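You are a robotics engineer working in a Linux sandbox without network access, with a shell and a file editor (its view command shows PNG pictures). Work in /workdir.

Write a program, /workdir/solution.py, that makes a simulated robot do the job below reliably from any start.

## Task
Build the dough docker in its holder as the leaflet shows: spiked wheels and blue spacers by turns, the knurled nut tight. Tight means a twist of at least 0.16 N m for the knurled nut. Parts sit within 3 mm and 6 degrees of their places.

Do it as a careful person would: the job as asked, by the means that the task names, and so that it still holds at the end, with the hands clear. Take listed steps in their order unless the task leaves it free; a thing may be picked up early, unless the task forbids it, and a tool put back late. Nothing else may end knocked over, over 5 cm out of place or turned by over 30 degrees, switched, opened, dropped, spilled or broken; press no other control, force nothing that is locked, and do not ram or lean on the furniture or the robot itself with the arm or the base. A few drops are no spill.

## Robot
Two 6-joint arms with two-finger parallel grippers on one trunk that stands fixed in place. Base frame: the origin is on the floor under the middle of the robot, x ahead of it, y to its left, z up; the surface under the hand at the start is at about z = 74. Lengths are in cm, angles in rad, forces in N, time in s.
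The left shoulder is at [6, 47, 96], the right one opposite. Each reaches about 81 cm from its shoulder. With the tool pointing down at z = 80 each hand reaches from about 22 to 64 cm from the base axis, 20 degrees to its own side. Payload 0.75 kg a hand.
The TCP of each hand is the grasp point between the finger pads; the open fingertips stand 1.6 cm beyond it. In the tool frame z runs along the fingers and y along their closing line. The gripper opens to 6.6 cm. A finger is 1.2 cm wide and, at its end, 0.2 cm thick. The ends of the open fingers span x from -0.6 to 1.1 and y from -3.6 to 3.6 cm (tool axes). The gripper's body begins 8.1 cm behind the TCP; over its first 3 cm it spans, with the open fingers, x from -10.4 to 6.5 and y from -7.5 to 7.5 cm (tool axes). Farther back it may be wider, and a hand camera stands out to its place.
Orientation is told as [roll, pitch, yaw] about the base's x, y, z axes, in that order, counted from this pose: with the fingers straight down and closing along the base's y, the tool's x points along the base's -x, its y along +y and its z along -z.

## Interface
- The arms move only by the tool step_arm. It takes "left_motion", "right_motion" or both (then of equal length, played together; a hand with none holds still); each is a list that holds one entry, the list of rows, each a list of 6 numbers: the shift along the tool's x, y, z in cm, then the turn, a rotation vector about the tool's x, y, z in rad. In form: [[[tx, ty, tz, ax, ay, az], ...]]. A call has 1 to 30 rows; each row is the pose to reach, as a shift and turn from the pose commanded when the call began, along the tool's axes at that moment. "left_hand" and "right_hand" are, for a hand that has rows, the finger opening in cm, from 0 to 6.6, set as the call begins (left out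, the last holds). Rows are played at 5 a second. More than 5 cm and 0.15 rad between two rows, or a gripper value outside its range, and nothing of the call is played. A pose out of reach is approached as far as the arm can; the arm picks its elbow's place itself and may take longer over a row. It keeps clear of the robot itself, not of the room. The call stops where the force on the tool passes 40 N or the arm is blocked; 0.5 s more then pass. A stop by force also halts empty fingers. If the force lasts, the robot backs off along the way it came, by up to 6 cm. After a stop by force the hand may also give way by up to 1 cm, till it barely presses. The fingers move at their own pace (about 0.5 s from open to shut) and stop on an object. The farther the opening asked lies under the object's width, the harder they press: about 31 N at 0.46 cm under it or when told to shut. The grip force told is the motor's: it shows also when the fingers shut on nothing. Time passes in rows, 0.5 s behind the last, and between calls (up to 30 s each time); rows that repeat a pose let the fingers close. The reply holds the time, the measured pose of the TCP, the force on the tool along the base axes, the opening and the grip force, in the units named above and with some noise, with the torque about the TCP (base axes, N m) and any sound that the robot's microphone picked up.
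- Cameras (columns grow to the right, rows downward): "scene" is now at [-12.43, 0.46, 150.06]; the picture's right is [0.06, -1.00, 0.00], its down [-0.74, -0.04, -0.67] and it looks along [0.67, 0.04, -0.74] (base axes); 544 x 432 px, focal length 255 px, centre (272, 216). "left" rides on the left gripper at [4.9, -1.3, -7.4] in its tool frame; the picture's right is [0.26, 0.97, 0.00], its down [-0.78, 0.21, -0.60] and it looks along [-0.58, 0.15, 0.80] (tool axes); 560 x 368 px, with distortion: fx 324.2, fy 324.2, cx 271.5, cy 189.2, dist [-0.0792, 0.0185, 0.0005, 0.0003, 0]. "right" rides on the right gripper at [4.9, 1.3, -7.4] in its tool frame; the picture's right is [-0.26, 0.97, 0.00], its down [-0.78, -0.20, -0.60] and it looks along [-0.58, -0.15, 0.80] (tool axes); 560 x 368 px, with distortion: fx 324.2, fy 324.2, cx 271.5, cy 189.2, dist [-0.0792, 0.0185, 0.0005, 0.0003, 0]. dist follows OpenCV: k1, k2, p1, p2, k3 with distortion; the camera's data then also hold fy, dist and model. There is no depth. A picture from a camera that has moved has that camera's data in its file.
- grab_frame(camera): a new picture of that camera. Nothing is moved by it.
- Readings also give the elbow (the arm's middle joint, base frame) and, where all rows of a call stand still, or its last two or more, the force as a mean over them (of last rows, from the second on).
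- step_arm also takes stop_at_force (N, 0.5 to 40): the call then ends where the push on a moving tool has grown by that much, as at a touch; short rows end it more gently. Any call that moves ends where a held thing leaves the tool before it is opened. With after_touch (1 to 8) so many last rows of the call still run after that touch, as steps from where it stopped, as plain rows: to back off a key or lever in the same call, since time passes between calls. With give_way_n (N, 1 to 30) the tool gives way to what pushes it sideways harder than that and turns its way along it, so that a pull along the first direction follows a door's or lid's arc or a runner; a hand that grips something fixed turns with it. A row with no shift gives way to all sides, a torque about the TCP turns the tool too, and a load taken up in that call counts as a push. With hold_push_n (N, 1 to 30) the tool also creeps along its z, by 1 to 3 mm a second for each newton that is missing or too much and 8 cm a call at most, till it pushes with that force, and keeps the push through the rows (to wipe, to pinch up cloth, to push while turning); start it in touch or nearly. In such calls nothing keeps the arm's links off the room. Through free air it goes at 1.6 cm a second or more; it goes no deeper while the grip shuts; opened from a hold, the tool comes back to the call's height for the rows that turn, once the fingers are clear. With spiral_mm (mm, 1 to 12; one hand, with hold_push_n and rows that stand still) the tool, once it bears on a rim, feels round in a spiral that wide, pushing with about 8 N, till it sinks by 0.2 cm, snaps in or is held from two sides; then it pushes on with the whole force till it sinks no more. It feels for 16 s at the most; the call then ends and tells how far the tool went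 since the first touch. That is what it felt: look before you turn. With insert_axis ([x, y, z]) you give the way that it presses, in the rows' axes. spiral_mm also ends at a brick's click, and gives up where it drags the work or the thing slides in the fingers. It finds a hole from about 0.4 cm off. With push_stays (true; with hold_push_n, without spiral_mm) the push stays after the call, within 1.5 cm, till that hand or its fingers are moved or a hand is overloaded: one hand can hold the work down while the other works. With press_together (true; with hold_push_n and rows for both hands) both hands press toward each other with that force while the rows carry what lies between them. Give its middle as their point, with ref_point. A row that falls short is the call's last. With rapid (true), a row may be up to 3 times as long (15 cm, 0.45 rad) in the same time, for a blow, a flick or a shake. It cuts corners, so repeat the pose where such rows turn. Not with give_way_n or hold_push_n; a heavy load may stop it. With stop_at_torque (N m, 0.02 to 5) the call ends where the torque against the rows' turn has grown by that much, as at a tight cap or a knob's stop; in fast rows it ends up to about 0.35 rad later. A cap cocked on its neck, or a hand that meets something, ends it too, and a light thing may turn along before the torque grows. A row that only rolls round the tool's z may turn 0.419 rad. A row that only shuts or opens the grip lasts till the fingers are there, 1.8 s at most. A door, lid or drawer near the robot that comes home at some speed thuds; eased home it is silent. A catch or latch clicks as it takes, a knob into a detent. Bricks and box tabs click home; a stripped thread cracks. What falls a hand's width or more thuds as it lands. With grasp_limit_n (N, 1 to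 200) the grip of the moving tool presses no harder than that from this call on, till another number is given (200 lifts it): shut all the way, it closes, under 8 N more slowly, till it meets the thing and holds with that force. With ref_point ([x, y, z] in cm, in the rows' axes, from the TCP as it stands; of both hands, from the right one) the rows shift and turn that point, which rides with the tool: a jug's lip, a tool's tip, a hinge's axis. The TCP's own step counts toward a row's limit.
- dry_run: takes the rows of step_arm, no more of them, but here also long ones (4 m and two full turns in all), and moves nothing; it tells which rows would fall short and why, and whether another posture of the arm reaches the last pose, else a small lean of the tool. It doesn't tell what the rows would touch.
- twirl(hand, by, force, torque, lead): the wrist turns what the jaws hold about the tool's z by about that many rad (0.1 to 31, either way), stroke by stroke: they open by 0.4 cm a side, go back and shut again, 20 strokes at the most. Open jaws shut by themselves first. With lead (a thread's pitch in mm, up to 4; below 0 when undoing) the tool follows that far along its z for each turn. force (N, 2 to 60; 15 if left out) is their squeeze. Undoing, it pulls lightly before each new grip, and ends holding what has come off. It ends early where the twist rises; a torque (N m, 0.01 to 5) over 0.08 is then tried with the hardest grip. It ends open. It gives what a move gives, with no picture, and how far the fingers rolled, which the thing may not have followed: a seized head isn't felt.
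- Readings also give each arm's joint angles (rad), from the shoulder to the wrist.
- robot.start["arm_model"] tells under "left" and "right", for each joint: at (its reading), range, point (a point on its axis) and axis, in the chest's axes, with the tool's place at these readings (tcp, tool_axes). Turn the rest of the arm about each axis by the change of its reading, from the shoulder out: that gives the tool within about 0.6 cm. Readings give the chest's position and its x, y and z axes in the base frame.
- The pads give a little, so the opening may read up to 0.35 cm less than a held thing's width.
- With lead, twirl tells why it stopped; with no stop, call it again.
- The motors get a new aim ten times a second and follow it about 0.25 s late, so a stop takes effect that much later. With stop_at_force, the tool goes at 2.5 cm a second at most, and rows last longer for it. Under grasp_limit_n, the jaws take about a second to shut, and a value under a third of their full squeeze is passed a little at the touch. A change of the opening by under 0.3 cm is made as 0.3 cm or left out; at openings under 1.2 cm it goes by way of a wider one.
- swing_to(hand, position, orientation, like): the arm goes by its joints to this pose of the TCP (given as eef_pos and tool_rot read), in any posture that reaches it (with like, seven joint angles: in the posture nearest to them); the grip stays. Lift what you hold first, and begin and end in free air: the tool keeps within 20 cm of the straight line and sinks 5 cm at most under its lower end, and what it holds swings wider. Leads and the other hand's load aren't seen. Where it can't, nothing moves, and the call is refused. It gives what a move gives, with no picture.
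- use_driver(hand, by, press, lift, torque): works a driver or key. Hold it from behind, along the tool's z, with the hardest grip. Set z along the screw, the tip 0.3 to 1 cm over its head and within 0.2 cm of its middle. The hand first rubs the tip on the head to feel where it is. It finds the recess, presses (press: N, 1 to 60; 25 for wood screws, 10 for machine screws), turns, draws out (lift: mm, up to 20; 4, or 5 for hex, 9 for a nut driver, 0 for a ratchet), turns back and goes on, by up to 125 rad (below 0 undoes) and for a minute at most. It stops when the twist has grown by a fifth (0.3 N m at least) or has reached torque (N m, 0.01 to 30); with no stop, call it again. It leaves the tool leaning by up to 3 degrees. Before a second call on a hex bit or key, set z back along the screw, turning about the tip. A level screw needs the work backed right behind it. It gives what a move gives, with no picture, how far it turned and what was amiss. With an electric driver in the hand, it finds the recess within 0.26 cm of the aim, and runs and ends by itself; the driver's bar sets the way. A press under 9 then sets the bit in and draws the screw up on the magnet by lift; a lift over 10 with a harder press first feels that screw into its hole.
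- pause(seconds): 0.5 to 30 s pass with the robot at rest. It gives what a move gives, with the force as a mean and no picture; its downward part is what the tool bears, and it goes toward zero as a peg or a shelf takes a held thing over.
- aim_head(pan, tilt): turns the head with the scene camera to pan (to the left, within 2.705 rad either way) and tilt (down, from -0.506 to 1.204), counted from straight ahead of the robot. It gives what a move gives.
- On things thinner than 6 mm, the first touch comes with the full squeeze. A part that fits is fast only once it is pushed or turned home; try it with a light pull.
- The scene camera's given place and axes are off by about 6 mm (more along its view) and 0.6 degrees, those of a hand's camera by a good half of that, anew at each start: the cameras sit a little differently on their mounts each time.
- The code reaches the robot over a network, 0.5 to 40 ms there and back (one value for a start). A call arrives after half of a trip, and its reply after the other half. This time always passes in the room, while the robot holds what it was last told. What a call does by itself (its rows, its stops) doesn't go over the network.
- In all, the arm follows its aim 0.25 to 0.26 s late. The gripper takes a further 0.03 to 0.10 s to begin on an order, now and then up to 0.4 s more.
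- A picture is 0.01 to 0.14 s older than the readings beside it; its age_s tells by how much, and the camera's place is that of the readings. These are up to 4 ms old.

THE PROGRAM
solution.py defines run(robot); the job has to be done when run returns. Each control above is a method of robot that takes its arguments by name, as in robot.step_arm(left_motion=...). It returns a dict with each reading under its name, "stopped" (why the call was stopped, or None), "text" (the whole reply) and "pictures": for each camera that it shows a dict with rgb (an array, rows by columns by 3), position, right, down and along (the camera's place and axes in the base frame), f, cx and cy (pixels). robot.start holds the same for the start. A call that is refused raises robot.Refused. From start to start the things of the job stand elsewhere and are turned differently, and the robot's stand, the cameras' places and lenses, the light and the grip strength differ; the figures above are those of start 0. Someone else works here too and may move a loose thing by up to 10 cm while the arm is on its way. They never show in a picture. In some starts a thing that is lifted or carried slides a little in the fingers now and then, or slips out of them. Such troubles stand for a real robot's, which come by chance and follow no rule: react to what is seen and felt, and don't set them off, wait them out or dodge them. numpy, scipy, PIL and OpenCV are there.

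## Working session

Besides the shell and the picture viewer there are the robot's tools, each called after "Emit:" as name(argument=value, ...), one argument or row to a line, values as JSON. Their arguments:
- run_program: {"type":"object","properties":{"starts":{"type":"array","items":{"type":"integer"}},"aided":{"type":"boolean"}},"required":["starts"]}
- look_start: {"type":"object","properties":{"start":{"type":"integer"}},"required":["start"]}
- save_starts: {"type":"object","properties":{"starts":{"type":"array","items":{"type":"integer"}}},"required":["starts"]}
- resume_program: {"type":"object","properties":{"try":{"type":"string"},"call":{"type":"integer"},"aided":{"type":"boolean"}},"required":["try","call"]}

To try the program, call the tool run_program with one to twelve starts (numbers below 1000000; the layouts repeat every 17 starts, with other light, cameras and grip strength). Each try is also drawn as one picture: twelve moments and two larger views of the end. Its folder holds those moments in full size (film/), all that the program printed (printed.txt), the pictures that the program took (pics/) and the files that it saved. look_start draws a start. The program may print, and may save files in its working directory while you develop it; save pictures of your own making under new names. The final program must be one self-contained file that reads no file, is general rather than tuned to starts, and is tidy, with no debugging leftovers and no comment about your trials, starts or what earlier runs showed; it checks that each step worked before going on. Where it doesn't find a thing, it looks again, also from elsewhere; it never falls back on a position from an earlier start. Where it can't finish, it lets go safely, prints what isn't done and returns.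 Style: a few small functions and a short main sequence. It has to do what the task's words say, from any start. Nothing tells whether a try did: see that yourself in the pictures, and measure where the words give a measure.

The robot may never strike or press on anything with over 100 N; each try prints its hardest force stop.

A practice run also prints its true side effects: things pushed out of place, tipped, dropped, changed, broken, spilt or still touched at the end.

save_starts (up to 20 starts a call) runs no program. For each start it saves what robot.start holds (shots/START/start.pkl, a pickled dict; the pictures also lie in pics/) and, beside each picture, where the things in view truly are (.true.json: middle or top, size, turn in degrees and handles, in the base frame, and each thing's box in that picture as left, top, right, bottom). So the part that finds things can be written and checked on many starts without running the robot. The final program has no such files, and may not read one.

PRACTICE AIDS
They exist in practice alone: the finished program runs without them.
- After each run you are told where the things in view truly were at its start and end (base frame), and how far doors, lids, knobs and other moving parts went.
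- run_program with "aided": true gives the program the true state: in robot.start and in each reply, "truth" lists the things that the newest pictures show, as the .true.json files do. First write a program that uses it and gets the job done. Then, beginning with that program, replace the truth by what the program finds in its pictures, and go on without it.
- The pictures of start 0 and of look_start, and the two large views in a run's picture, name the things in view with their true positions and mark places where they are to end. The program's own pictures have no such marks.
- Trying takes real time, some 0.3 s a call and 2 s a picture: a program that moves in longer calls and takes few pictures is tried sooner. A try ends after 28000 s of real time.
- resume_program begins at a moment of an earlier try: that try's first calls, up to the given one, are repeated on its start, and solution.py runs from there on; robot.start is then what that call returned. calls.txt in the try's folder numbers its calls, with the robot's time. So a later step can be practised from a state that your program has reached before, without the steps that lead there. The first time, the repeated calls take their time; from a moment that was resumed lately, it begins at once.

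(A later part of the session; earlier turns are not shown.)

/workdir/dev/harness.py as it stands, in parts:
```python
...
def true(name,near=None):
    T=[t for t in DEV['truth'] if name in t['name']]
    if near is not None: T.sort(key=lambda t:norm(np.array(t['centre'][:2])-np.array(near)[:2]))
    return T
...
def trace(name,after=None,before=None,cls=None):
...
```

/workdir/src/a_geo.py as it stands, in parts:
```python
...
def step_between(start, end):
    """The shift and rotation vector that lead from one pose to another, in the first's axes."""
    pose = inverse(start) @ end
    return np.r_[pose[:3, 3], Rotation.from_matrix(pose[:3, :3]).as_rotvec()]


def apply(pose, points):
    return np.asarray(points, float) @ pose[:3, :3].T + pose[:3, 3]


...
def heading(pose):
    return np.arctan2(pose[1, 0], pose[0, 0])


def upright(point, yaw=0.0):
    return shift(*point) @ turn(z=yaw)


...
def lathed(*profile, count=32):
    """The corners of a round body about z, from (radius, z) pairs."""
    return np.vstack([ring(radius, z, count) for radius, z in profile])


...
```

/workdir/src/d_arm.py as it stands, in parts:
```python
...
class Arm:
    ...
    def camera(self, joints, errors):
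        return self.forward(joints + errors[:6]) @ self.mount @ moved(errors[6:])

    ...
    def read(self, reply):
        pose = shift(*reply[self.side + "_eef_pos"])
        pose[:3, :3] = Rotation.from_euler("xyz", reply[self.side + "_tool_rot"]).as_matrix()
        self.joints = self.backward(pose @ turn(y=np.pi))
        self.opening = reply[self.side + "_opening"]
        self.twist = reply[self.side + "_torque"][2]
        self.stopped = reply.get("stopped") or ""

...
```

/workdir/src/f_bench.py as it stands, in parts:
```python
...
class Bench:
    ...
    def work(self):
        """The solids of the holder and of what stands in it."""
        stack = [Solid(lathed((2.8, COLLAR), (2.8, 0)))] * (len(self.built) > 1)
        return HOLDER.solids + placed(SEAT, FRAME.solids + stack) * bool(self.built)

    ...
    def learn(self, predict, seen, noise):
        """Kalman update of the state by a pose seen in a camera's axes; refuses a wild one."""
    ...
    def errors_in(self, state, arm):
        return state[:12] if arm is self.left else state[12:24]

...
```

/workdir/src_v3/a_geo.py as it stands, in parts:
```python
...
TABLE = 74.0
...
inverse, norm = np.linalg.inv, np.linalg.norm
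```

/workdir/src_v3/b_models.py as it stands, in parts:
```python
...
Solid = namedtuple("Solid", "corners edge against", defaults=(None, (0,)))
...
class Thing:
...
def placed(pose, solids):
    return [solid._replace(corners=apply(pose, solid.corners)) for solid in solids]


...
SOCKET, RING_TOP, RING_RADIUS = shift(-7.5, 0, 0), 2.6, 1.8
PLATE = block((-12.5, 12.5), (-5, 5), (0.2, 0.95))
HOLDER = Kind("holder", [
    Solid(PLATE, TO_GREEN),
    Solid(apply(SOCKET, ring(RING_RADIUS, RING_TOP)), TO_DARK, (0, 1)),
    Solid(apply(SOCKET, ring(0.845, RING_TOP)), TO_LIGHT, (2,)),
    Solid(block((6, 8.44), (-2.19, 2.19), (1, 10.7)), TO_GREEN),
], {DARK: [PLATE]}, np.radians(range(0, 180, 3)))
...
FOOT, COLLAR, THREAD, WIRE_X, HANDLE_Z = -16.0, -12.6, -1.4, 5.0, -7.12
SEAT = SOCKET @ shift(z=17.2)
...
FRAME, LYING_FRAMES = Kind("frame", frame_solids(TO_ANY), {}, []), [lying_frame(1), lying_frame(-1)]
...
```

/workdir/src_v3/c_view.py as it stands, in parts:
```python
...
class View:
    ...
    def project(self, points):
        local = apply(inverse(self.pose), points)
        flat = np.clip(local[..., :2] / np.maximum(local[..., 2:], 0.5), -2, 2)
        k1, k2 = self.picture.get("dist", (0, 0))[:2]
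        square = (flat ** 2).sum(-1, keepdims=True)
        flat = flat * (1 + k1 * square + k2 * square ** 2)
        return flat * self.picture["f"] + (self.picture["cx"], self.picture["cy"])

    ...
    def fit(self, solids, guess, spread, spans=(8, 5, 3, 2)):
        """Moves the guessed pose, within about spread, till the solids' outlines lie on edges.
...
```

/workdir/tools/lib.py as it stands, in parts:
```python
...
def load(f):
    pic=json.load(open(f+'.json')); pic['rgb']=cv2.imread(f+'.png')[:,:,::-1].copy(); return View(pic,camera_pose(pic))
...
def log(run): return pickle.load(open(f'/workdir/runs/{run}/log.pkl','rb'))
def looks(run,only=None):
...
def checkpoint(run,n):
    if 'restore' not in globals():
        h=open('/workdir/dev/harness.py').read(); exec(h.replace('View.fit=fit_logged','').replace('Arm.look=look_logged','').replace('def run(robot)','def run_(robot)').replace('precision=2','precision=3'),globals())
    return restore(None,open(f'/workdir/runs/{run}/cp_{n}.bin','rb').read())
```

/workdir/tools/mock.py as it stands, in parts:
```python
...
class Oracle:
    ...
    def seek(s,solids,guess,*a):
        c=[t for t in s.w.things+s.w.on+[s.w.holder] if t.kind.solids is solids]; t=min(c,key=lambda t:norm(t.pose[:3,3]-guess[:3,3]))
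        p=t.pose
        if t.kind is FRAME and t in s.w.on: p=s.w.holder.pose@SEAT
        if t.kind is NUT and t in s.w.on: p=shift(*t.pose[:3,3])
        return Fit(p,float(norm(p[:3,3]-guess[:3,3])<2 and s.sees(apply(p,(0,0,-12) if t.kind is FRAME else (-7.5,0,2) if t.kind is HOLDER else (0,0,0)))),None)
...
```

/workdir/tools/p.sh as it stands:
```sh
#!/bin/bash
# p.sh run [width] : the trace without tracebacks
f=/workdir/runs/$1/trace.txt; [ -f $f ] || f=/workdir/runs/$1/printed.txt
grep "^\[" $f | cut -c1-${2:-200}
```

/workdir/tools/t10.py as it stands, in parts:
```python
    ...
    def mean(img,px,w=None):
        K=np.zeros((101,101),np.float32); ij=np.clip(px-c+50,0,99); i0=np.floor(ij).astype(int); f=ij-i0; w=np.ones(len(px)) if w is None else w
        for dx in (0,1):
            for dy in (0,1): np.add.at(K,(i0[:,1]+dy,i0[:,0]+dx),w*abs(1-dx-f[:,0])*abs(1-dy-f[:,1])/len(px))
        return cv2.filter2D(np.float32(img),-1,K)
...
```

```bash
cd /workdir && cat > tools/t20.py <<'EOF'
# dataset of holder fits in camera axes, for all looks
exec(open('/workdir/tools/lib.py').read())
for r in sys.argv[1:]:
    L=log(r); V=looks(r); out=[]; th=None
    cps=sorted(int(f.split('_')[-1][:-4]) for f in glob.glob(f'/workdir/runs/{r}/cp_*.bin'))
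    callers={}
    for e in L:
        if e[0]=='fit': callers.setdefault(e[1],set()).add(e[9])
    hist=[(e[1],[t for t in e[4].get('truth',[]) if 'holder' in t['name']]) for e in L if e[0]=='call']
    for n,v in V.items():
        T=[t[0] for k,t in hist if t and k<=n]
        if not T: continue
        t=T[-1]; true=upright((*t['centre'][:2],TABLE),np.radians(t['yaw']))
        prev=[c for c in cps if c<n]; b=checkpoint(r,prev[-1] if prev else cps[0])
        if not prev: b.built=[]
        who=callers.get(n,set())
        if who and not who&{'learn_from_holder','note'} : continue
        px=v.project(apply(true,PLATE)); inside=((px>0)&(px<(560,368))).all(1).sum()
        if inside<4 or apply(inverse(v.pose),true[:3,3])[2]<5: continue
        b.holder=Thing(HOLDER,true); S=b.work()
        if not who and b.built: S=HOLDER.solids+placed(SEAT,FRAME.solids+[Solid(lathed((2.8,COLLAR),(2.8,0)))])
        f=v.seek(S,true,[1.5]*3+[.06]*3,2.0,(14,10,7,5,3,2))
        f=v.fit(S,f.pose,[3]*3+[.1]*3,(4,3,2))
        if f.covariance is None: continue
        out.append(dict(n=n,side=v.side,joints=v.joints,seen=inverse(v.pose)@f.pose,cov=f.covariance,support=f.support,true=true,who=who,built=len(b.built),inside=inside,pose=f.pose))
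        print(r,n,v.side,who,len(b.built),inside,round(f.support,2),step_between(true,f.pose)*(1,1,1,57,57,57),np.sqrt(np.diag(f.covariance))*(1,1,1,57,57,57),flush=True)
    pickle.dump(out,open(f'/workdir/v/cal_{r}.pkl','wb'))
EOF
(python3 tools/t20.py 038_start8 038_start14 038_start0 038_start3 038_start4 038_start5 > v/t20a.txt 2>&1 &
python3 tools/t20.py 038_start6 038_start9 038_start10 038_start12 038_start13 038_start15 > v/t20b.txt 2>&1 ; wait); head -70 v/t20a.txt
```

```text
038_start8 10 left {'learn_from_holder', 'find_holder', 'note'} 0 8 0.73 [-1.372  1.067 -0.31   1.219  3.444 -2.018] [0.018 0.019 0.078 0.172 0.307 0.122]
038_start8 13 left {'learn_from_holder', 'find_holder', 'note'} 0 8 0.79 [ 1.002 -0.172 -0.288  0.135 -0.744 -1.567] [0.044 0.014 0.11  0.206 0.255 0.092]
038_start8 15 left {'learn_from_holder', 'find_holder', 'note'} 0 6 0.81 [ 0.7    0.262 -0.145 -1.218  0.001 -0.937] [0.014 0.018 0.103 0.368 0.332 0.119]
038_start8 18 right {'learn_from_holder', 'find_holder', 'note'} 0 8 0.87 [-0.621 -0.202 -0.089 -0.373  0.202  0.764] [0.02  0.022 0.08  0.186 0.181 0.124]
038_start8 20 right {'learn_from_holder', 'find_holder'} 0 6 0.76 [ 0.099  1.101 -0.217  5.628  2.39  -1.086] [0.018 0.013 0.068 0.556 0.273 0.095]
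038_start8 23 right {'learn_from_holder', 'find_holder', 'note'} 0 8 0.83 [ 0.051  0.696 -0.76   3.243  0.722 -0.15 ] [0.044 0.019 0.161 0.7   0.419 0.092]
038_start8 29 right {'learn_from_holder', 'find_holder', 'note'} 0 8 0.86 [ 0.405  1.073  0.003  1.164  2.088 -1.089] [0.022 0.013 0.068 0.52  0.328 0.091]
038_start8 32 left {'note', 'measure'} 0 4 0.66 [-0.023 -0.147  1.466 -0.298 -0.525 -1.551] [0.836 0.209 0.608 1.399 5.13  1.418]
038_start8 44 left {'note', 'measure'} 0 5 0.79 [ 2.148 -0.484 -1.321 -1.465  2.165 -2.028] [0.145 0.08  0.141 0.432 0.868 0.555]
038_start8 71 right {'learn_from_holder', 'find_holder'} 0 4 0.76 [ 0.771  0.727 -0.034  5.59   0.771 -0.568] [0.028 0.014 0.09  0.646 0.432 0.127]
038_start8 73 right {'learn_from_holder', 'find_holder', 'note'} 0 8 0.87 [ 0.723  0.854 -0.319  0.509  1.091 -0.757] [0.028 0.014 0.072 0.208 0.263 0.088]
038_start8 88 left {'learn_from_holder', 'find_holder', 'note'} 0 8 0.76 [ 0.722  0.487 -0.109 -0.36  -2.49  -1.411] [0.024 0.021 0.065 0.188 0.229 0.124]
038_start8 91 right {'note', 'measure'} 0 4 0.97 [-1.3   -0.177  0.632 -0.473 -0.935 -0.498] [0.565 0.906 1.146 2.003 5.263 4.281]
038_start8 99 left set() 0 4 0.73 [ 0.239  0.368 -1.615  1.175  1.991 -1.271] [0.042 0.074 0.354 0.948 1.15  0.355]
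038_start8 101 left set() 0 4 0.66 [ 0.091  0.834 -2.54  -0.382  6.351 -0.858] [0.055 0.051 0.395 1.118 1.794 0.27 ]
038_start8 126 left set() 0 8 0.68 [ 0.441  0.529 -0.299  0.85  -1.562 -0.99 ] [0.042 0.012 0.116 0.125 0.313 0.087]
038_start8 128 left set() 0 8 0.65 [ 0.483  0.436  0.189  0.204  0.744 -0.476] [0.016 0.011 0.055 0.134 0.223 0.082]
038_start8 137 left set() 1 8 0.6 [ 0.647  0.493 -0.34   0.725 -0.467 -0.829] [0.047 0.028 0.166 0.135 0.704 0.181]
038_start8 149 left set() 1 8 0.74 [ 0.516  0.468  0.026  0.565 -1.215 -1.034] [0.024 0.019 0.052 0.199 0.354 0.116]
038_start8 159 left set() 2 8 0.83 [ 0.302  0.588  0.004  0.995  0.567 -1.322] [0.031 0.037 0.144 0.154 0.788 0.213]
038_start8 171 left set() 2 8 0.72 [ 0.544  0.485 -0.066  0.168 -1.381 -1.398] [0.027 0.02  0.058 0.188 0.398 0.149]
038_start8 173 left {'note', 'measure'} 3 4 0.9 [ 1.275  0.302 -0.    -0.225 -0.68  -0.454] [1.649 1.186 2.365 4.612 5.467 3.124]
038_start8 183 left {'learn_from_holder', 'find_holder'} 3 8 0.94 [ 0.825  0.594 -1.014  1.836 -0.193 -0.799] [0.076 0.013 0.22  0.165 0.348 0.105]
038_start8 185 left {'learn_from_holder', 'find_holder', 'note'} 3 8 0.79 [ 1.539  0.868 -0.433 -0.542  1.101 -0.176] [0.061 0.048 0.088 0.198 0.217 0.129]
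038_start8 187 left {'note', 'measure'} 3 4 0.85 [ 0.003  0.268  0.222 -0.107  0.399 -0.481] [3.    1.933 2.319 5.665 4.426 3.71 ]
038_start8 194 left set() 3 4 0.41 [ 0.069  0.455 -0.775  0.272 -8.522  2.303] [2.996 0.09  0.498 5.647 1.538 0.406]
038_start8 206 left set() 3 4 0.96 [ 0.804  0.493 -0.879 -0.38  -2.348 -1.292] [0.036 0.02  0.267 5.057 0.661 0.101]
038_start8 215 left set() 4 4 0.82 [-0.622  0.597 -0.493  0.193  0.45  -1.083] [0.094 0.09  0.53  5.606 1.677 0.325]
038_start8 227 left set() 4 6 0.97 [ 0.841  0.535 -0.61  -4.958 -1.859 -1.475] [0.034 0.024 0.187 1.517 0.67  0.107]
038_start8 229 left set() 4 8 0.92 [ 1.009  0.398 -0.608  0.292 -2.152 -1.159] [0.064 0.015 0.174 0.309 0.332 0.093]
038_start8 231 left set() 4 4 0.98 [ 0.621  0.734 -1.038 -0.03   1.745 -1.104] [0.127 0.023 0.256 5.674 1.559 0.232]
038_start8 240 left set() 5 4 0.52 [ 0.289  0.543 -0.453 -0.255 -0.279 -0.832] [0.076 0.075 0.463 5.584 2.832 0.299]
038_start8 252 left set() 5 4 0.95 [ 0.712  0.537 -0.969 -0.595 -0.818 -1.286] [0.035 0.02  0.268 5.058 0.672 0.102]
038_start8 261 left set() 6 4 0.81 [-0.727  0.619 -0.419  0.221  0.52  -0.964] [0.099 0.09  0.526 5.599 1.558 0.32 ]
038_start8 273 left set() 6 6 0.92 [ 0.797  0.564 -0.501  0.493 -3.8   -1.254] [0.027 0.017 0.189 0.336 0.694 0.111]
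038_start8 275 left set() 6 8 0.89 [ 1.052  0.374 -0.573  0.164 -2.359 -1.239] [0.051 0.015 0.159 0.255 0.368 0.094]
038_start8 277 left set() 6 4 0.97 [ 0.584  0.743 -1.059  0.01   1.519 -1.217] [0.139 0.023 0.257 5.69  1.768 0.276]
038_start8 286 left set() 7 4 0.39 [-1.176  0.585 -0.451  0.207 -2.817  0.715] [2.999 0.078 0.465 5.65  1.815 0.493]
038_start8 288 left set() 7 4 0.45 [-1.944  0.787 -0.813 -0.323  2.35   0.25 ] [0.168 0.066 0.43  5.647 3.197 0.321]
038_start8 292 right {'learn_from_holder', 'find_holder', 'note'} 7 8 0.78 [ 1.246  0.534  0.041 -0.147  0.552 -0.827] [0.021 0.031 0.079 0.215 0.325 0.132]
038_start8 295 left set() 7 8 0.57 [ 1.569  0.973 -0.917  1.2   -1.015 -0.661] [0.073 0.021 0.144 0.209 0.396 0.112]
038_start8 307 left set() 7 8 0.77 [ 0.942  0.761  0.114  0.7   -0.622 -0.66 ] [0.028 0.019 0.066 0.22  0.596 0.129]
038_start8 317 right set() 8 8 0.89 [ 1.07   0.698  0.372  0.975 -3.596 -0.671] [0.087 0.037 0.089 0.345 1.091 0.103]
038_start8 329 right set() 8 8 0.85 [ 1.684  0.797 -0.343  1.548 -1.883 -0.755] [0.087 0.015 0.24  0.237 0.44  0.098]
038_start8 332 left {'note', 'measure'} 9 4 0.79 [ 1.22   0.373  0.31  -1.608  0.699 -1.195] [1.873 0.517 2.43  3.872 5.337 1.741]
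038_start8 339 left set() 9 8 0.58 [ 1.595  0.974 -0.991  1.132 -1.238 -0.714] [0.082 0.02  0.111 0.175 0.287 0.098]
038_start8 341 left set() 9 8 0.64 [ 1.264  0.78  -0.706  1.336  1.201 -0.141] [0.127 0.033 0.195 0.195 0.402 0.169]
038_start8 345 right {'learn_from_holder', 'find_holder', 'note'} 9 8 0.77 [ 1.384  0.52   0.115 -0.723  0.218 -0.799] [0.021 0.031 0.103 0.269 0.365 0.143]
038_start8 348 left set() 9 4 0.41 [ 0.613  0.678 -0.287  0.721 -0.442 -0.291] [0.065 0.059 0.42  5.317 4.244 0.737]
038_start8 360 left set() 9 5 0.91 [ 0.655  0.636 -0.911  1.079 -2.028 -1.073] [0.03  0.019 0.267 4.134 0.638 0.098]
038_start8 370 right set() 10 8 0.94 [ 1.107  0.631  0.395  0.86  -0.29  -0.806] [0.025 0.027 0.099 0.193 0.322 0.16 ]
038_start8 372 right set() 10 8 0.49 [ 0.856  0.95  -0.288 -0.209 -0.004 -0.597] [0.279 0.433 0.793 5.31  5.587 2.043]
038_start8 376 left {'learn_from_holder', 'find_holder', 'note'} 10 8 0.79 [ 0.757  0.724  0.157  0.355 -0.198 -0.878] [0.03  0.031 0.095 0.201 0.35  0.153]
038_start8 379 right set() 10 8 0.94 [ 0.02   0.714 -0.409 -0.095 -1.782 -0.785] [3.    0.036 0.353 5.685 2.122 0.31 ]
038_start14 8 left {'learn_from_holder', 'find_holder', 'note'} 0 8 0.93 [ 1.556 -2.169 -0.072  1.228  0.011  3.945] [0.035 0.04  0.075 0.194 0.131 0.122]
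038_start14 10 left {'learn_from_holder', 'find_holder', 'note'} 0 8 0.99 [ 1.659 -0.307 -0.403  1.563 -2.258  0.292] [0.021 0.01  0.057 0.477 0.303 0.077]
038_start14 13 left {'learn_from_holder', 'find_holder', 'note'} 0 7 0.99 [-0.613 -1.957  0.385 -1.117  0.944 -0.917] [0.02  0.01  0.052 0.53  0.318 0.07 ]
038_start14 16 right {'learn_from_holder', 'find_holder', 'note'} 0 8 0.99 [ 1.04   0.5   -0.54   0.41  -2.045 -0.044] [0.015 0.012 0.053 0.139 0.182 0.088]
038_start14 19 right {'learn_from_holder', 'find_holder', 'note'} 0 4 0.99 [-0.379  0.545  0.382  0.705 -0.712 -1.365] [0.04  0.009 0.135 0.523 0.316 0.077]
038_start14 21 right {'learn_from_holder', 'find_holder', 'note'} 0 7 0.98 [-0.845 -0.415 -0.022 -0.153 -0.274 -1.764] [0.021 0.011 0.071 0.586 0.422 0.083]
038_start14 24 left {'note', 'measure'} 0 4 0.82 [-2.519 -0.353 -0.985 -1.305 -0.099 -1.364] [0.212 0.226 0.422 0.832 1.577 0.759]
038_start14 36 left {'note', 'measure'} 0 6 0.84 [-0.183  1.057  0.687 -0.457 -1.11  -0.858] [1.181 0.974 1.444 2.845 3.59  2.543]
038_start14 58 right {'learn_from_holder', 'find_holder', 'note'} 0 8 0.99 [-0.856 -0.504  0.007 -0.178 -0.049 -1.109] [0.014 0.015 0.049 0.149 0.165 0.089]
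038_start14 72 right {'learn_from_holder', 'find_holder', 'note'} 0 6 0.86 [-0.485 -1.013 -1.233 -2.027 -0.827 -1.63 ] [0.034 0.045 0.138 0.286 0.419 0.179]
038_start14 86 right {'learn_from_holder', 'find_holder', 'note'} 0 6 0.83 [-0.605 -0.862 -0.169  0.059 -2.222 -0.214] [0.038 0.033 0.07  0.217 0.4   0.236]
038_start14 96 left set() 0 6 0.93 [-0.597 -0.758  0.397 -0.496  2.725 -1.257] [0.024 0.03  0.096 0.268 0.334 0.148]
038_start14 98 left set() 0 6 0.86 [-0.853 -0.538  0.142  0.41   0.773 -1.883] [0.028 0.017 0.097 0.821 0.323 0.122]
038_start14 122 left set() 0 8 0.69 [-0.807 -0.621 -0.101  0.236  0.997 -0.803] [0.014 0.024 0.079 0.506 0.283 0.103]
038_start14 124 left set() 0 8 0.84 [-1.032 -0.645  0.085 -0.103  1.098 -1.484] [0.013 0.015 0.078 0.214 0.269 0.077]
038_start14 133 left set() 1 8 0.75 [-0.808 -0.499 -0.046  1.415  0.697 -1.527] [0.022 0.029 0.067 0.19  0.316 0.094]
```

```bash
cd /workdir && cat > tools/t21.py <<'EOF'
exec(open('/workdir/tools/lib.py').read())
from scipy.optimize import least_squares
runs=[f'038_start{s}' for s in (0,3,4,5,6,8,9,10,12,13,14,15)]
allr=[]
for r in runs:
    D=pickle.load(open(f'/workdir/v/cal_{r}.pkl','rb'))
    cps=sorted(int(f.split('_')[-1][:-4]) for f in glob.glob(f'/workdir/runs/{r}/cp_*.bin'))
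    b=checkpoint(r,cps[0])
    for arm in b.arms:
        E=[d for d in D if d['side']==arm.side and d['support']>.68 and np.trace(d['cov'][:3,:3])<.05 and d['inside']>=6]
        def res(z,raw=False):
            e=np.r_[z,arm.errors[6:]]; R=[]
            for d in E:
                p=arm.camera(d['joints'],e)@d['seen']; s=step_between(d['true'],p)
                R.append(s if raw else s/np.array([.2,.2,.3,.03,.03,.012]))
            return np.array(R) if raw else np.r_[np.ravel(R),z/np.array([.02]*3+[.05]*3)]
        z=least_squares(res,arm.errors[:6],loss='soft_l1').x; R=res(z,True); allr.append(R)
        print(r,arm.side,len(E),'filter',arm.errors[:6]*57.3,'batch',z*57.3,'rms',np.sqrt((R**2).mean(0))*(1,1,1,57,57,57))
R=np.vstack(allr); print(np.sqrt((R**2).mean(0))*(1,1,1,57,57,57), R.mean(0)*(1,1,1,57,57,57))
EOF
python3 tools/t21.py
```

```text
038_start0 left 23 filter [-1.496  0.262 -0.089  3.579 -1.123  2.858] batch [-1.427 -0.093  0.366  3.393 -1.239  2.776] rms [0.052 0.04  0.104 0.296 0.358 0.148]
038_start0 right 5 filter [ 0.188  0.056 -0.514 -1.561  1.332 -0.779] batch [ 0.259 -0.098 -0.329 -1.413  1.259 -0.352] rms [0.08  0.057 0.097 1.23  0.565 0.893]
038_start3 left 15 filter [ 0.485 -0.227  0.343 -0.664 -0.717  3.042] batch [ 0.173 -0.314  0.495 -0.635 -0.764  2.595] rms [0.035 0.067 0.126 0.35  0.481 0.21 ]
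038_start3 right 7 filter [-0.353  0.154 -0.175  0.83  -0.897  1.441] batch [-0.246 -0.463  0.801  0.796 -1.125  1.604] rms [0.117 0.031 0.201 0.279 0.971 0.307]
038_start4 left 21 filter [ 1.004  0.022  0.19   0.046  0.334 -0.451] batch [ 0.193  0.23  -0.188  0.118  0.448 -0.109] rms [0.098 0.112 0.106 0.622 0.502 0.143]
038_start4 right 6 filter [ 1.678  0.638 -1.152 -3.19  -2.173 -1.892] batch [ 1.479 -0.687  0.628 -2.674 -2.346 -1.173] rms [0.297 0.148 0.291 1.082 0.568 0.454]
038_start5 left 17 filter [ 1.685 -0.187  0.009 -4.104  3.283 -1.721] batch [ 2.038  0.557 -0.931 -3.593  3.292 -1.008] rms [0.117 0.089 0.117 0.964 0.723 0.399]
038_start5 right 4 filter [ 0.816 -0.596  1.08   0.551 -0.316  0.651] batch [-0.169 -0.328  0.533  0.474 -0.709  0.346] rms [0.135 0.133 0.078 0.914 0.444 0.459]
038_start6 left 18 filter [-0.108  0.287 -0.148  1.883  1.602 -0.711] batch [-0.156  0.956 -1.164  1.904  1.953 -0.352] rms [0.113 0.068 0.143 0.232 0.313 0.216]
038_start6 right 6 filter [ 0.637 -0.301  0.399 -0.707 -0.767  1.561] batch [ 0.361 -0.248  0.505 -0.944 -0.804  1.77 ] rms [0.087 0.072 0.142 0.338 0.515 0.167]
038_start8 left 15 filter [ 0.282 -0.348  0.616 -2.163 -2.871 -1.654] batch [ 0.541 -1.875  2.605 -2.803 -3.344 -1.864] rms [0.171 0.131 0.338 1.616 1.939 0.456]
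038_start8 right 9 filter [-1.01  -0.831  0.654 -0.434  0.703  0.392] batch [ 0.154 -0.264 -0.104 -0.785  0.928  1.155] rms [0.131 0.116 0.282 2.019 1.427 0.215]
038_start9 left 7 filter [-0.623  0.323 -0.274  0.149 -2.082  2.418] batch [-0.601 -0.925  1.565  0.217 -2.523  2.959] rms [0.078 0.192 0.116 0.364 0.902 0.318]
038_start9 right 3 filter [-0.533 -1.073  0.154  2.18   0.89  -3.313] batch [-0.742 -1.338  1.188  1.241 -0.759 -0.821] rms [0.087 0.149 0.591 2.236 0.748 0.275]
038_start10 left 15 filter [ 1.656 -0.346  0.219 -2.723  1.769  4.631] batch [ 1.395 -0.1   -0.266 -2.73   1.878  4.666] rms [0.128 0.107 0.359 0.414 0.401 0.308]
038_start10 right 11 filter [-0.666 -0.197 -0.001  2.111 -0.257 -3.309] batch [-1.01  -0.872  1.06   2.438 -0.495 -3.339] rms [0.15  0.174 0.432 1.957 1.082 0.544]
038_start12 left 17 filter [-0.486  0.061  0.218  1.745 -0.529 -0.064] batch [-0.613  0.238 -0.04   1.803 -0.423 -0.043] rms [0.061 0.028 0.102 0.283 0.432 0.138]
038_start12 right 11 filter [ 0.904  0.172  0.078 -2.517 -0.607  1.501] batch [ 0.851 -0.15   0.521 -2.609 -0.788  1.728] rms [0.116 0.081 0.213 1.063 1.014 0.315]
038_start13 left 12 filter [ 0.046 -0.135  0.19  -0.801 -0.075  6.262] batch [ 0.304 -0.398  0.512 -0.711 -0.271  6.202] rms [0.08  0.114 0.281 0.998 1.23  0.209]
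038_start13 right 6 filter [-0.4    0.303 -0.651 -0.5    2.538 -2.016] batch [-0.319  0.663 -1.211 -0.619  2.648 -2.271] rms [0.096 0.091 0.42  1.469 1.151 0.294]
038_start14 left 13 filter [-1.204  0.784 -0.599  1.595 -2.682  1.762] batch [-1.067 -0.239  0.922  1.836 -2.863  0.15 ] rms [0.137 0.148 0.267 1.083 0.937 0.303]
038_start14 right 11 filter [-0.767  0.641 -0.706 -1.719  1.64   0.099] batch [ 0.186  0.225 -0.249 -1.852  1.462 -0.211] rms [0.187 0.138 0.408 0.854 0.911 0.481]
038_start15 left 11 filter [ 0.301 -0.037 -0.528 -1.091 -0.652 -0.437] batch [ 0.216 -0.766  0.645 -1.357 -0.91  -0.757] rms [0.124 0.158 0.247 0.467 0.503 0.241]
038_start15 right 14 filter [-0.371  0.081 -0.396  0.548 -0.671 -0.693] batch [ 0.073 -0.713  0.499  0.711 -0.972 -0.416] rms [0.149 0.301 0.329 1.277 1.232 0.401]
[0.122 0.126 0.251 0.99  0.886 0.331] [-0.005  0.001 -0.033  0.017 -0.032  0.013]
```

```bash
cd /workdir && cat > tools/t22.py <<'EOF'
exec(open('/workdir/tools/lib.py').read())
runs=[f'038_start{s}' for s in (0,3,4,5,6,8,9,10,12,13,14,15)]
data=[]
for r in runs:
    D=pickle.load(open(f'/workdir/v/cal_{r}.pkl','rb'))
    cps=sorted(int(f.split('_')[-1][:-4]) for f in glob.glob(f'/workdir/runs/{r}/cp_*.bin'))
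    data.append((r,D,cps[0],checkpoint(r,cps[0])))
def trial(noise,head,verbose=False,gate=40,more=0):
    allr=[]; rej=0
    for r,D,n0,b in data:
        keep=b.state.copy(); mount=np.r_[6:12,18:24]
        st=np.zeros(27); st[mount]=keep[mount]; true=D[0]['true']; rng=np.random.default_rng(1)
        st[24:]=*(true[:2,3]+rng.normal(0,.6,2)),heading(true)
        old=b.doubt; b.doubt=np.diag(np.r_[([0.02]*3+[0.05]*3+[0.03]*3+[0.003]*3)*2,head,head,0.02]**2); b.state[:]=st
        for d in D:
            if d['n']<=n0 and 'learn_from_holder' in d['who'] and d['support']>.68 and np.trace(d['cov'][:3,:3])<.1 and norm(d['true'][:2,3]-true[:2,3])<.3:
                arm=b.left if d['side']=='left' else b.right
                ok=b.learn(lambda s:inverse(arm.camera(d['joints'],b.errors_in(s,arm)))@upright((*s[24:26],TABLE),s[26]),d['seen'],d['cov']+np.diag(noise)**2); rej+=not ok
        off=upright((*b.state[24:26],TABLE),b.state[26])@inverse(true); R=[]
        for d in D:
            if d['n']>n0 and d['support']>.68 and np.trace(d['cov'][:3,:3])<.05 and d['inside']>=6:
                arm=b.left if d['side']=='left' else b.right
                R.append(step_between(off@d['true']@SOCKET,arm.camera(d['joints'],arm.errors)@d['seen']@SOCKET))
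        R=np.array(R); allr.append(R)
        if verbose: print(r,'holder off',b.state[24:26]-true[:2,3],np.degrees(b.state[26]-heading(true)).round(1),'rms',np.sqrt((R**2).mean(0))*(1,1,1,57,57,57),'mean',R.mean(0)*(1,1,1,57,57,57),b.left.errors[:6]*57,b.right.errors[:6]*57)
        b.state[:]=keep; b.doubt=old
    R=np.vstack(allr); print(noise,head,'rej',rej,np.sqrt((R**2).mean(0))*(1,1,1,57,57,57),'max',abs(R).max(0)[:3])
trial([.12]*3+[.003]*3,5)
for head in (5,1):
  for lat,z,t,y in ((.12,.25,.02,.006),(.12,.25,.01,.004),(.12,.25,.03,.003),(.2,.3,.02,.006),(.08,.2,.02,.003)):
    trial([lat,lat,z,t,t,y],head)
trial([.12,.12,.25,.02,.02,.004],1,True)
EOF
python3 tools/t22.py
```

```text
[0.12, 0.12, 0.12, 0.003, 0.003, 0.003] 5 rej 4 [0.193 0.23  0.336 0.82  0.914 0.448] max [1.111 0.851 1.316]
[0.12, 0.12, 0.25, 0.02, 0.02, 0.006] 5 rej 0 [0.188 0.215 0.331 0.84  0.924 0.46 ] max [0.929 1.045 1.317]
[0.12, 0.12, 0.25, 0.01, 0.01, 0.004] 5 rej 0 [0.185 0.213 0.326 0.832 0.909 0.445] max [1.017 0.965 1.318]
[0.12, 0.12, 0.25, 0.03, 0.03, 0.003] 5 rej 0 [0.197 0.218 0.333 0.862 0.94  0.465] max [0.977 1.053 1.323]
[0.2, 0.2, 0.3, 0.02, 0.02, 0.006] 5 rej 0 [0.188 0.213 0.329 0.843 0.911 0.454] max [0.961 1.008 1.323]
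[0.08, 0.08, 0.2, 0.02, 0.02, 0.003] 5 rej 0 [0.194 0.215 0.332 0.842 0.932 0.459] max [0.978 1.048 1.31 ]
[0.12, 0.12, 0.25, 0.02, 0.02, 0.006] 1 rej 0 [0.186 0.212 0.331 0.842 0.922 0.46 ] max [0.897 1.033 1.316]
[0.12, 0.12, 0.25, 0.01, 0.01, 0.004] 1 rej 0 [0.183 0.212 0.327 0.833 0.907 0.446] max [0.997 0.957 1.319]
[0.12, 0.12, 0.25, 0.03, 0.03, 0.003] 1 rej 0 [0.195 0.215 0.333 0.864 0.938 0.464] max [0.937 1.039 1.32 ]
[0.2, 0.2, 0.3, 0.02, 0.02, 0.006] 1 rej 0 [0.186 0.211 0.329 0.845 0.909 0.454] max [0.938 0.995 1.318]
[0.08, 0.08, 0.2, 0.02, 0.02, 0.003] 1 rej 0 [0.193 0.213 0.332 0.844 0.931 0.458] max [0.945 1.036 1.31 ]
038_start0 holder off [0.34  0.214] 0.6 rms [0.111 0.204 0.134 0.593 0.367 0.353] mean [-0.09   0.197 -0.018  0.083 -0.113 -0.204] [-1.042  0.203 -0.016  3.446 -1.138  2.748] [ 0.297  0.753 -1.772 -1.607  1.691 -0.897]
038_start3 holder off [0.375 0.256] -0.3 rms [0.118 0.102 0.204 0.261 0.805 0.313] mean [-0.102 -0.088  0.014 -0.04   0.3    0.164] [ 0.557 -0.272  0.406 -0.689 -0.658  3.169] [-0.356  0.165 -0.207  0.82  -0.981  1.569]
038_start4 holder off [0.487 0.551] 0.6 rms [0.137 0.188 0.156 0.67  0.548 0.194] mean [ 0.032 -0.1   -0.068 -0.107 -0.031  0.024] [ 0.767  0.194 -0.047  0.031  0.377 -0.129] [ 1.44   0.267 -0.612 -3.151 -2.261 -1.367]
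038_start5 holder off [0.142 0.629] 1.3 rms [0.091 0.101 0.163 0.684 0.77  0.75 ] mean [-0.029  0.029  0.087  0.484  0.563 -0.717] [ 2.448 -0.19   0.061 -3.873  3.223 -0.998] [ 0.177  0.205 -0.443  0.259 -0.654 -0.273]
038_start6 holder off [0.008 0.564] 0.2 rms [0.078 0.197 0.183 0.199 0.339 0.194] mean [ 0.039 -0.181  0.051 -0.044  0.024  0.13 ] [ 0.069  0.287 -0.171  1.818  1.646 -0.541] [ 0.684  0.03  -0.093 -0.964 -0.648  1.821]
038_start8 holder off [ 0.256 -0.765] -1.0 rms [0.268 0.131 0.512 1.284 1.763 0.402] mean [ 0.021  0.1   -0.277 -0.015 -0.902 -0.071] [ 0.188 -0.132  0.365 -2.264 -2.775 -1.216] [-0.767 -0.815  0.588 -0.645  0.898  0.99 ]
038_start9 holder off [ 0.629 -0.087] 0.5 rms [0.099 0.171 0.169 0.899 1.033 0.303] mean [ 0.007  0.126 -0.007  0.368 -0.094  0.001] [-0.2   -0.039  0.268  0.288 -2.131  2.769] [-1.055 -0.776  0.211  1.184 -0.536 -1.723]
038_start10 holder off [0.389 0.302] 1.2 rms [0.377 0.406 0.505 1.303 0.745 0.748] mean [ 0.315  0.32   0.005 -0.105 -0.002 -0.695] [ 1.745 -0.111 -0.113 -2.614  1.74   4.425] [-0.414 -0.32  -0.252  1.9   -0.22  -3.405]
038_start12 holder off [0.37 0.39] 0.6 rms [0.107 0.095 0.191 0.552 0.502 0.419] mean [-0.07   0.023  0.015  0.192  0.231 -0.374] [-0.176  0.051  0.262  1.718 -0.544  0.096] [ 0.788  0.314 -0.229 -2.527 -0.824  1.365]
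038_start13 holder off [-0.128 -0.247] -0.6 rms [0.137 0.145 0.33  1.244 1.385 0.463] mean [-0.078  0.076 -0.165  0.27  -0.151  0.437] [-0.077 -0.122  0.198 -0.614 -0.181  5.891] [-0.487  0.157 -0.566 -0.428  2.584 -2.143]
038_start14 holder off [ 0.126 -0.378] -0.6 rms [0.274 0.197 0.477 0.98  1.036 0.545] mean [ 0.21   0.007 -0.164  0.046 -0.134  0.348] [-1.2    0.184  0.297  1.892 -2.764  0.353] [-0.044  0.527 -0.55  -1.852  1.513 -0.265]
038_start15 holder off [ 0.613 -0.333] -0.1 rms [0.113 0.296 0.458 0.776 1.165 0.344] mean [-0.04  -0.059 -0.103  0.167 -0.145  0.162] [ 0.406  0.009 -0.653 -0.993 -0.655 -0.714] [-0.36   0.072 -0.381  0.433 -0.712 -1.035]
[0.12, 0.12, 0.25, 0.02, 0.02, 0.004] 1 rej 0 [0.189 0.212 0.331 0.844 0.921 0.458] max [0.936 1.028 1.316]
```

```bash
cd /workdir && tools/p.sh 038_start10 230 | grep -B7 -A12 "did not slide" | cut -c1-230; echo; tools/p.sh 038_start14 230 | grep -B7 -A3 "did not slide";echo;  tools/p.sh 038_start6 230 | grep -B7 -A3 "did not slide"; echo; tools/p.sh 038_start13 230 | tail -32
```

```text
[193 348s] == mark put on wheel 2
[196 356s]   measure right lean 0.45 spacer [ 30.21 -22.7   73.82] moved 0.7 true ([30.1, -23.0, 74.5], -85.0, 0)
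[199 360s]   land 0.01 [ 0.14 -0.02  0.01] [3.2, -0.4, 6.5]
[200 361s]   shut_on 2.0 1.87 29.7
[205 368s]   find_tip [31.98 -4.3  91.01] off [-0.19 -0.21 -0.19] score 0.87
[208 371s]   bring_over right 0.46 {2: 0.8} [0.06 0.   1.8 ] ([32.1, -4.5, 92.2], -163.0, 1) ([38.0, 2.0, 83.2], 48.0, 0)
[209 372s]     sink 1.05 [0.03 0.29 1.05] [-1.3, -2.5, 12.6] 
[210 374s] SETBACK the spacer did not slide onto the axle @ attempt>thread_part
[212 377s]   locate_holder [36.79  1.08] 47.3 true ([37.0, 0.9, 79.4], 48.0, 0)
[214 383s]   learn_from_holder True {13: 1.0}
[214 383s]   calibrate left [37.03  1.34] 48.0 true ([37.0, 0.9, 79.4], 48.0, 0)
[214 383s]   search True {'spacer': 2, 'wheel': 3, 'nut': 1}
[219 395s]   find_tip [31.94 -4.06 91.22] off [-0.07  0.18  0.02] score 0.85
[222 398s]   bring_over right 0.46 {2: 0.83} [ 0.01 -0.    1.87] ([31.9, -4.4, 92.4], 93.0, 1) ([38.0, 2.1, 83.2], 48.0, 0)
[223 400s]     sink 0.16 [-0.04  0.05  0.16] [0.8, 0.5, 2.3] 
[224 401s]     sink 0.14 [-0.03  0.02  0.14] [-1.3, 0.6, 1.5] 
[225 403s]     sink 0.09 [-0.   -0.02  0.09] [-0.5, 0.4, 1.3] 
[229 408s]   tops_stack True 0.22 0.52 ([32.0, -4.6, 82.9], 93.0, 0)
[229 408s] == mark put on spacer 2
[232 417s]   measure left lean 0.45 wheel [44.6  26.99 74.05] moved 0.4 true ([45.0, 26.6, 74.7], 120.0, 0)

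[179 334s]   measure left lean 0.44 wheel [32.58 30.82 73.62] moved 0.4 true ([31.5, 31.4, 74.7], -19.0, 0)
[182 338s]   land 0.1 [0.11 0.   0.1 ] [-0.1, 0.2, 1.6]
[183 339s]   shut_on 5.6 5.35 31.1
[188 346s]   find_tip [38.62  4.13 92.  ] off [0.38 0.38 0.8 ] score 0.6
[191 350s]   bring_over left 0.46 {14: 0.78} [-0.05 -0.    2.04] ([38.1, 4.7, 93.6], 47.0, 2) ([35.7, 13.2, 83.2], 102.0, 1)
[192 351s]     sink 0.06 [ 0.01 -0.05  0.06] [0.8, -0.5, 1.8] 
[193 353s]     sink 1.54 [ 0.33 -0.56  1.54] [0.7, 0.4, 12.2] 
[194 354s] SETBACK the wheel did not slide onto the axle @ attempt>thread_part
[196 358s]   locate_holder [36.14 10.72] 100.8 true ([36.0, 11.8, 79.4], 101.0, 0)
[198 364s]   learn_from_holder True {13: 0.84}
[198 364s]   calibrate right [36.96 11.05] 99.6 true ([36.0, 11.8, 79.4], 101.0, 0)

[295 510s] == mark put on wheel 4
[298 520s]   measure right lean 0.46 spacer [ 45.07 -19.67  73.84] moved 0.1 true ([45.2, -19.9, 74.5], -112.0, 0)
[301 524s]   land 0.09 [ 0.   -0.1   0.09] [-3.4, -2.2, 2.4]
[302 525s]   shut_on 2.0 1.88 32.9
[307 530s]   find_tip [41.36  6.15 91.3 ] off [ 0.   -0.19  0.1 ] score 0.89
[310 534s]   bring_over right 0.44 {2: 0.8} [-0.07 -0.01  1.8 ] ([41.4, 5.8, 91.7], -67.0, 1) ([46.5, -1.5, 83.2], -57.0, 0)
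[311 536s]     sink 0.85 [0.13 0.19 0.85] [-0.8, 1.0, 0.5] 
[312 537s] SETBACK the spacer did not slide onto the axle @ attempt>thread_part
[314 542s]   locate_holder [46.13 -1.26] -56.9 true ([45.7, -0.2, 79.4], -57.0, 0)
[316 548s]   learn_from_holder True {13: 0.96}
[316 548s]   calibrate left [45.52  0.16] -56.6 true ([45.7, -0.2, 79.4], -57.0, 0)

[261 435s]   shut_on 2.0 2.18 0.1
[266 441s]   find_tip [34.05 -2.1  91.04] off [-0.04 -0.11 -0.16] score 0.81
[266 441s] SETBACK the spacer is not to be seen in the hand @ attempt>thread_part>bring_over
[268 445s]   locate_holder [35.37  5.46] 81.1 true ([35.4, 5.5, 79.4], 81.0, 0)
[270 451s]   learn_from_holder True {13: 0.85}
[270 451s]   calibrate right [35.27  5.08] 81.0 true ([35.4, 5.5, 79.4], 81.0, 0)
[270 451s]   search True {'wheel': 1, 'spacer': 1, 'nut': 1}
[275 464s]   find_tip [33.98 -2.15 91.2 ] off [-0.12  0.18 -0.  ] score 0.75
[275 464s] SETBACK the spacer is not to be seen in the hand @ attempt>thread_part>bring_over
[277 470s]   locate_holder [35.36  5.49] 81.1 true ([35.4, 5.5, 79.4], 81.0, 0)
[279 476s]   learn_from_holder True {13: 0.85}
[279 476s]   calibrate right [35.25  4.87] 81.1 true ([35.4, 5.5, 79.4], 81.0, 0)
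[283 488s]   land -0.1 [-0.1  -0.11 -0.1 ] [-2.6, -0.1, 1.7]
[285 491s]   put_down [32.89 42.89]
[285 491s]   search True {'wheel': 1, 'spacer': 2, 'nut': 1}
[287 493s] SETBACK the spacer is not where it was @ attempt>thread_part>fetch>pick>measure
[289 495s]   locate_holder [35.37  5.45] 81.0 true ([35.4, 5.5, 79.4], 81.0, 0)
[291 498s]   learn_from_holder True {13: 0.97}
[291 498s]   calibrate left [35.05  4.94] 81.0 true ([35.4, 5.5, 79.4], 81.0, 0)
[291 498s]   search True {'wheel': 1, 'spacer': 1, 'nut': 1}
[294 506s]   measure right lean 0.02 spacer [25.03  2.66 73.87] moved 0.3 true ([25.2, 2.9, 74.5], -174.0, 0)
[298 511s]   !! step_arm None ["right hand out of reach, approached as far as the arm can: row 1 (row 1: the arm would meet the robot's body; short by 0.4 cm and 0.017 rad)"]
[298 511s]   land 0.22 [-0.02 -0.03  0.22] [-1.1, -3.5, 0.9]
[299 513s]   shut_on 2.0 1.77 33.2
[301 516s]   !! step_arm stopped in row 6 (right hand): the held thing left the tool; the commanded pose is now the measured one []
[302 518s] SETBACK something slipped out of the right hand @ attempt>thread_part>bring_over>sight_tip>travel>follow>play
[304 521s]   locate_holder [35.37  5.49] 81.1 true ([35.4, 5.5, 79.4], 81.0, 0)
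[306 524s]   learn_from_holder True {13: 0.97}
[306 524s]   calibrate left [35.09  4.87] 81.0 true ([35.4, 5.5, 79.4], 81.0, 0)
[306 524s]   search True {'wheel': 1, 'spacer': 1, 'nut': 1}
[309 533s] SETBACK the spacer is not where it was @ attempt>thread_part>fetch>pick>measure
[309 533s] end; real 984 cpu 62
```

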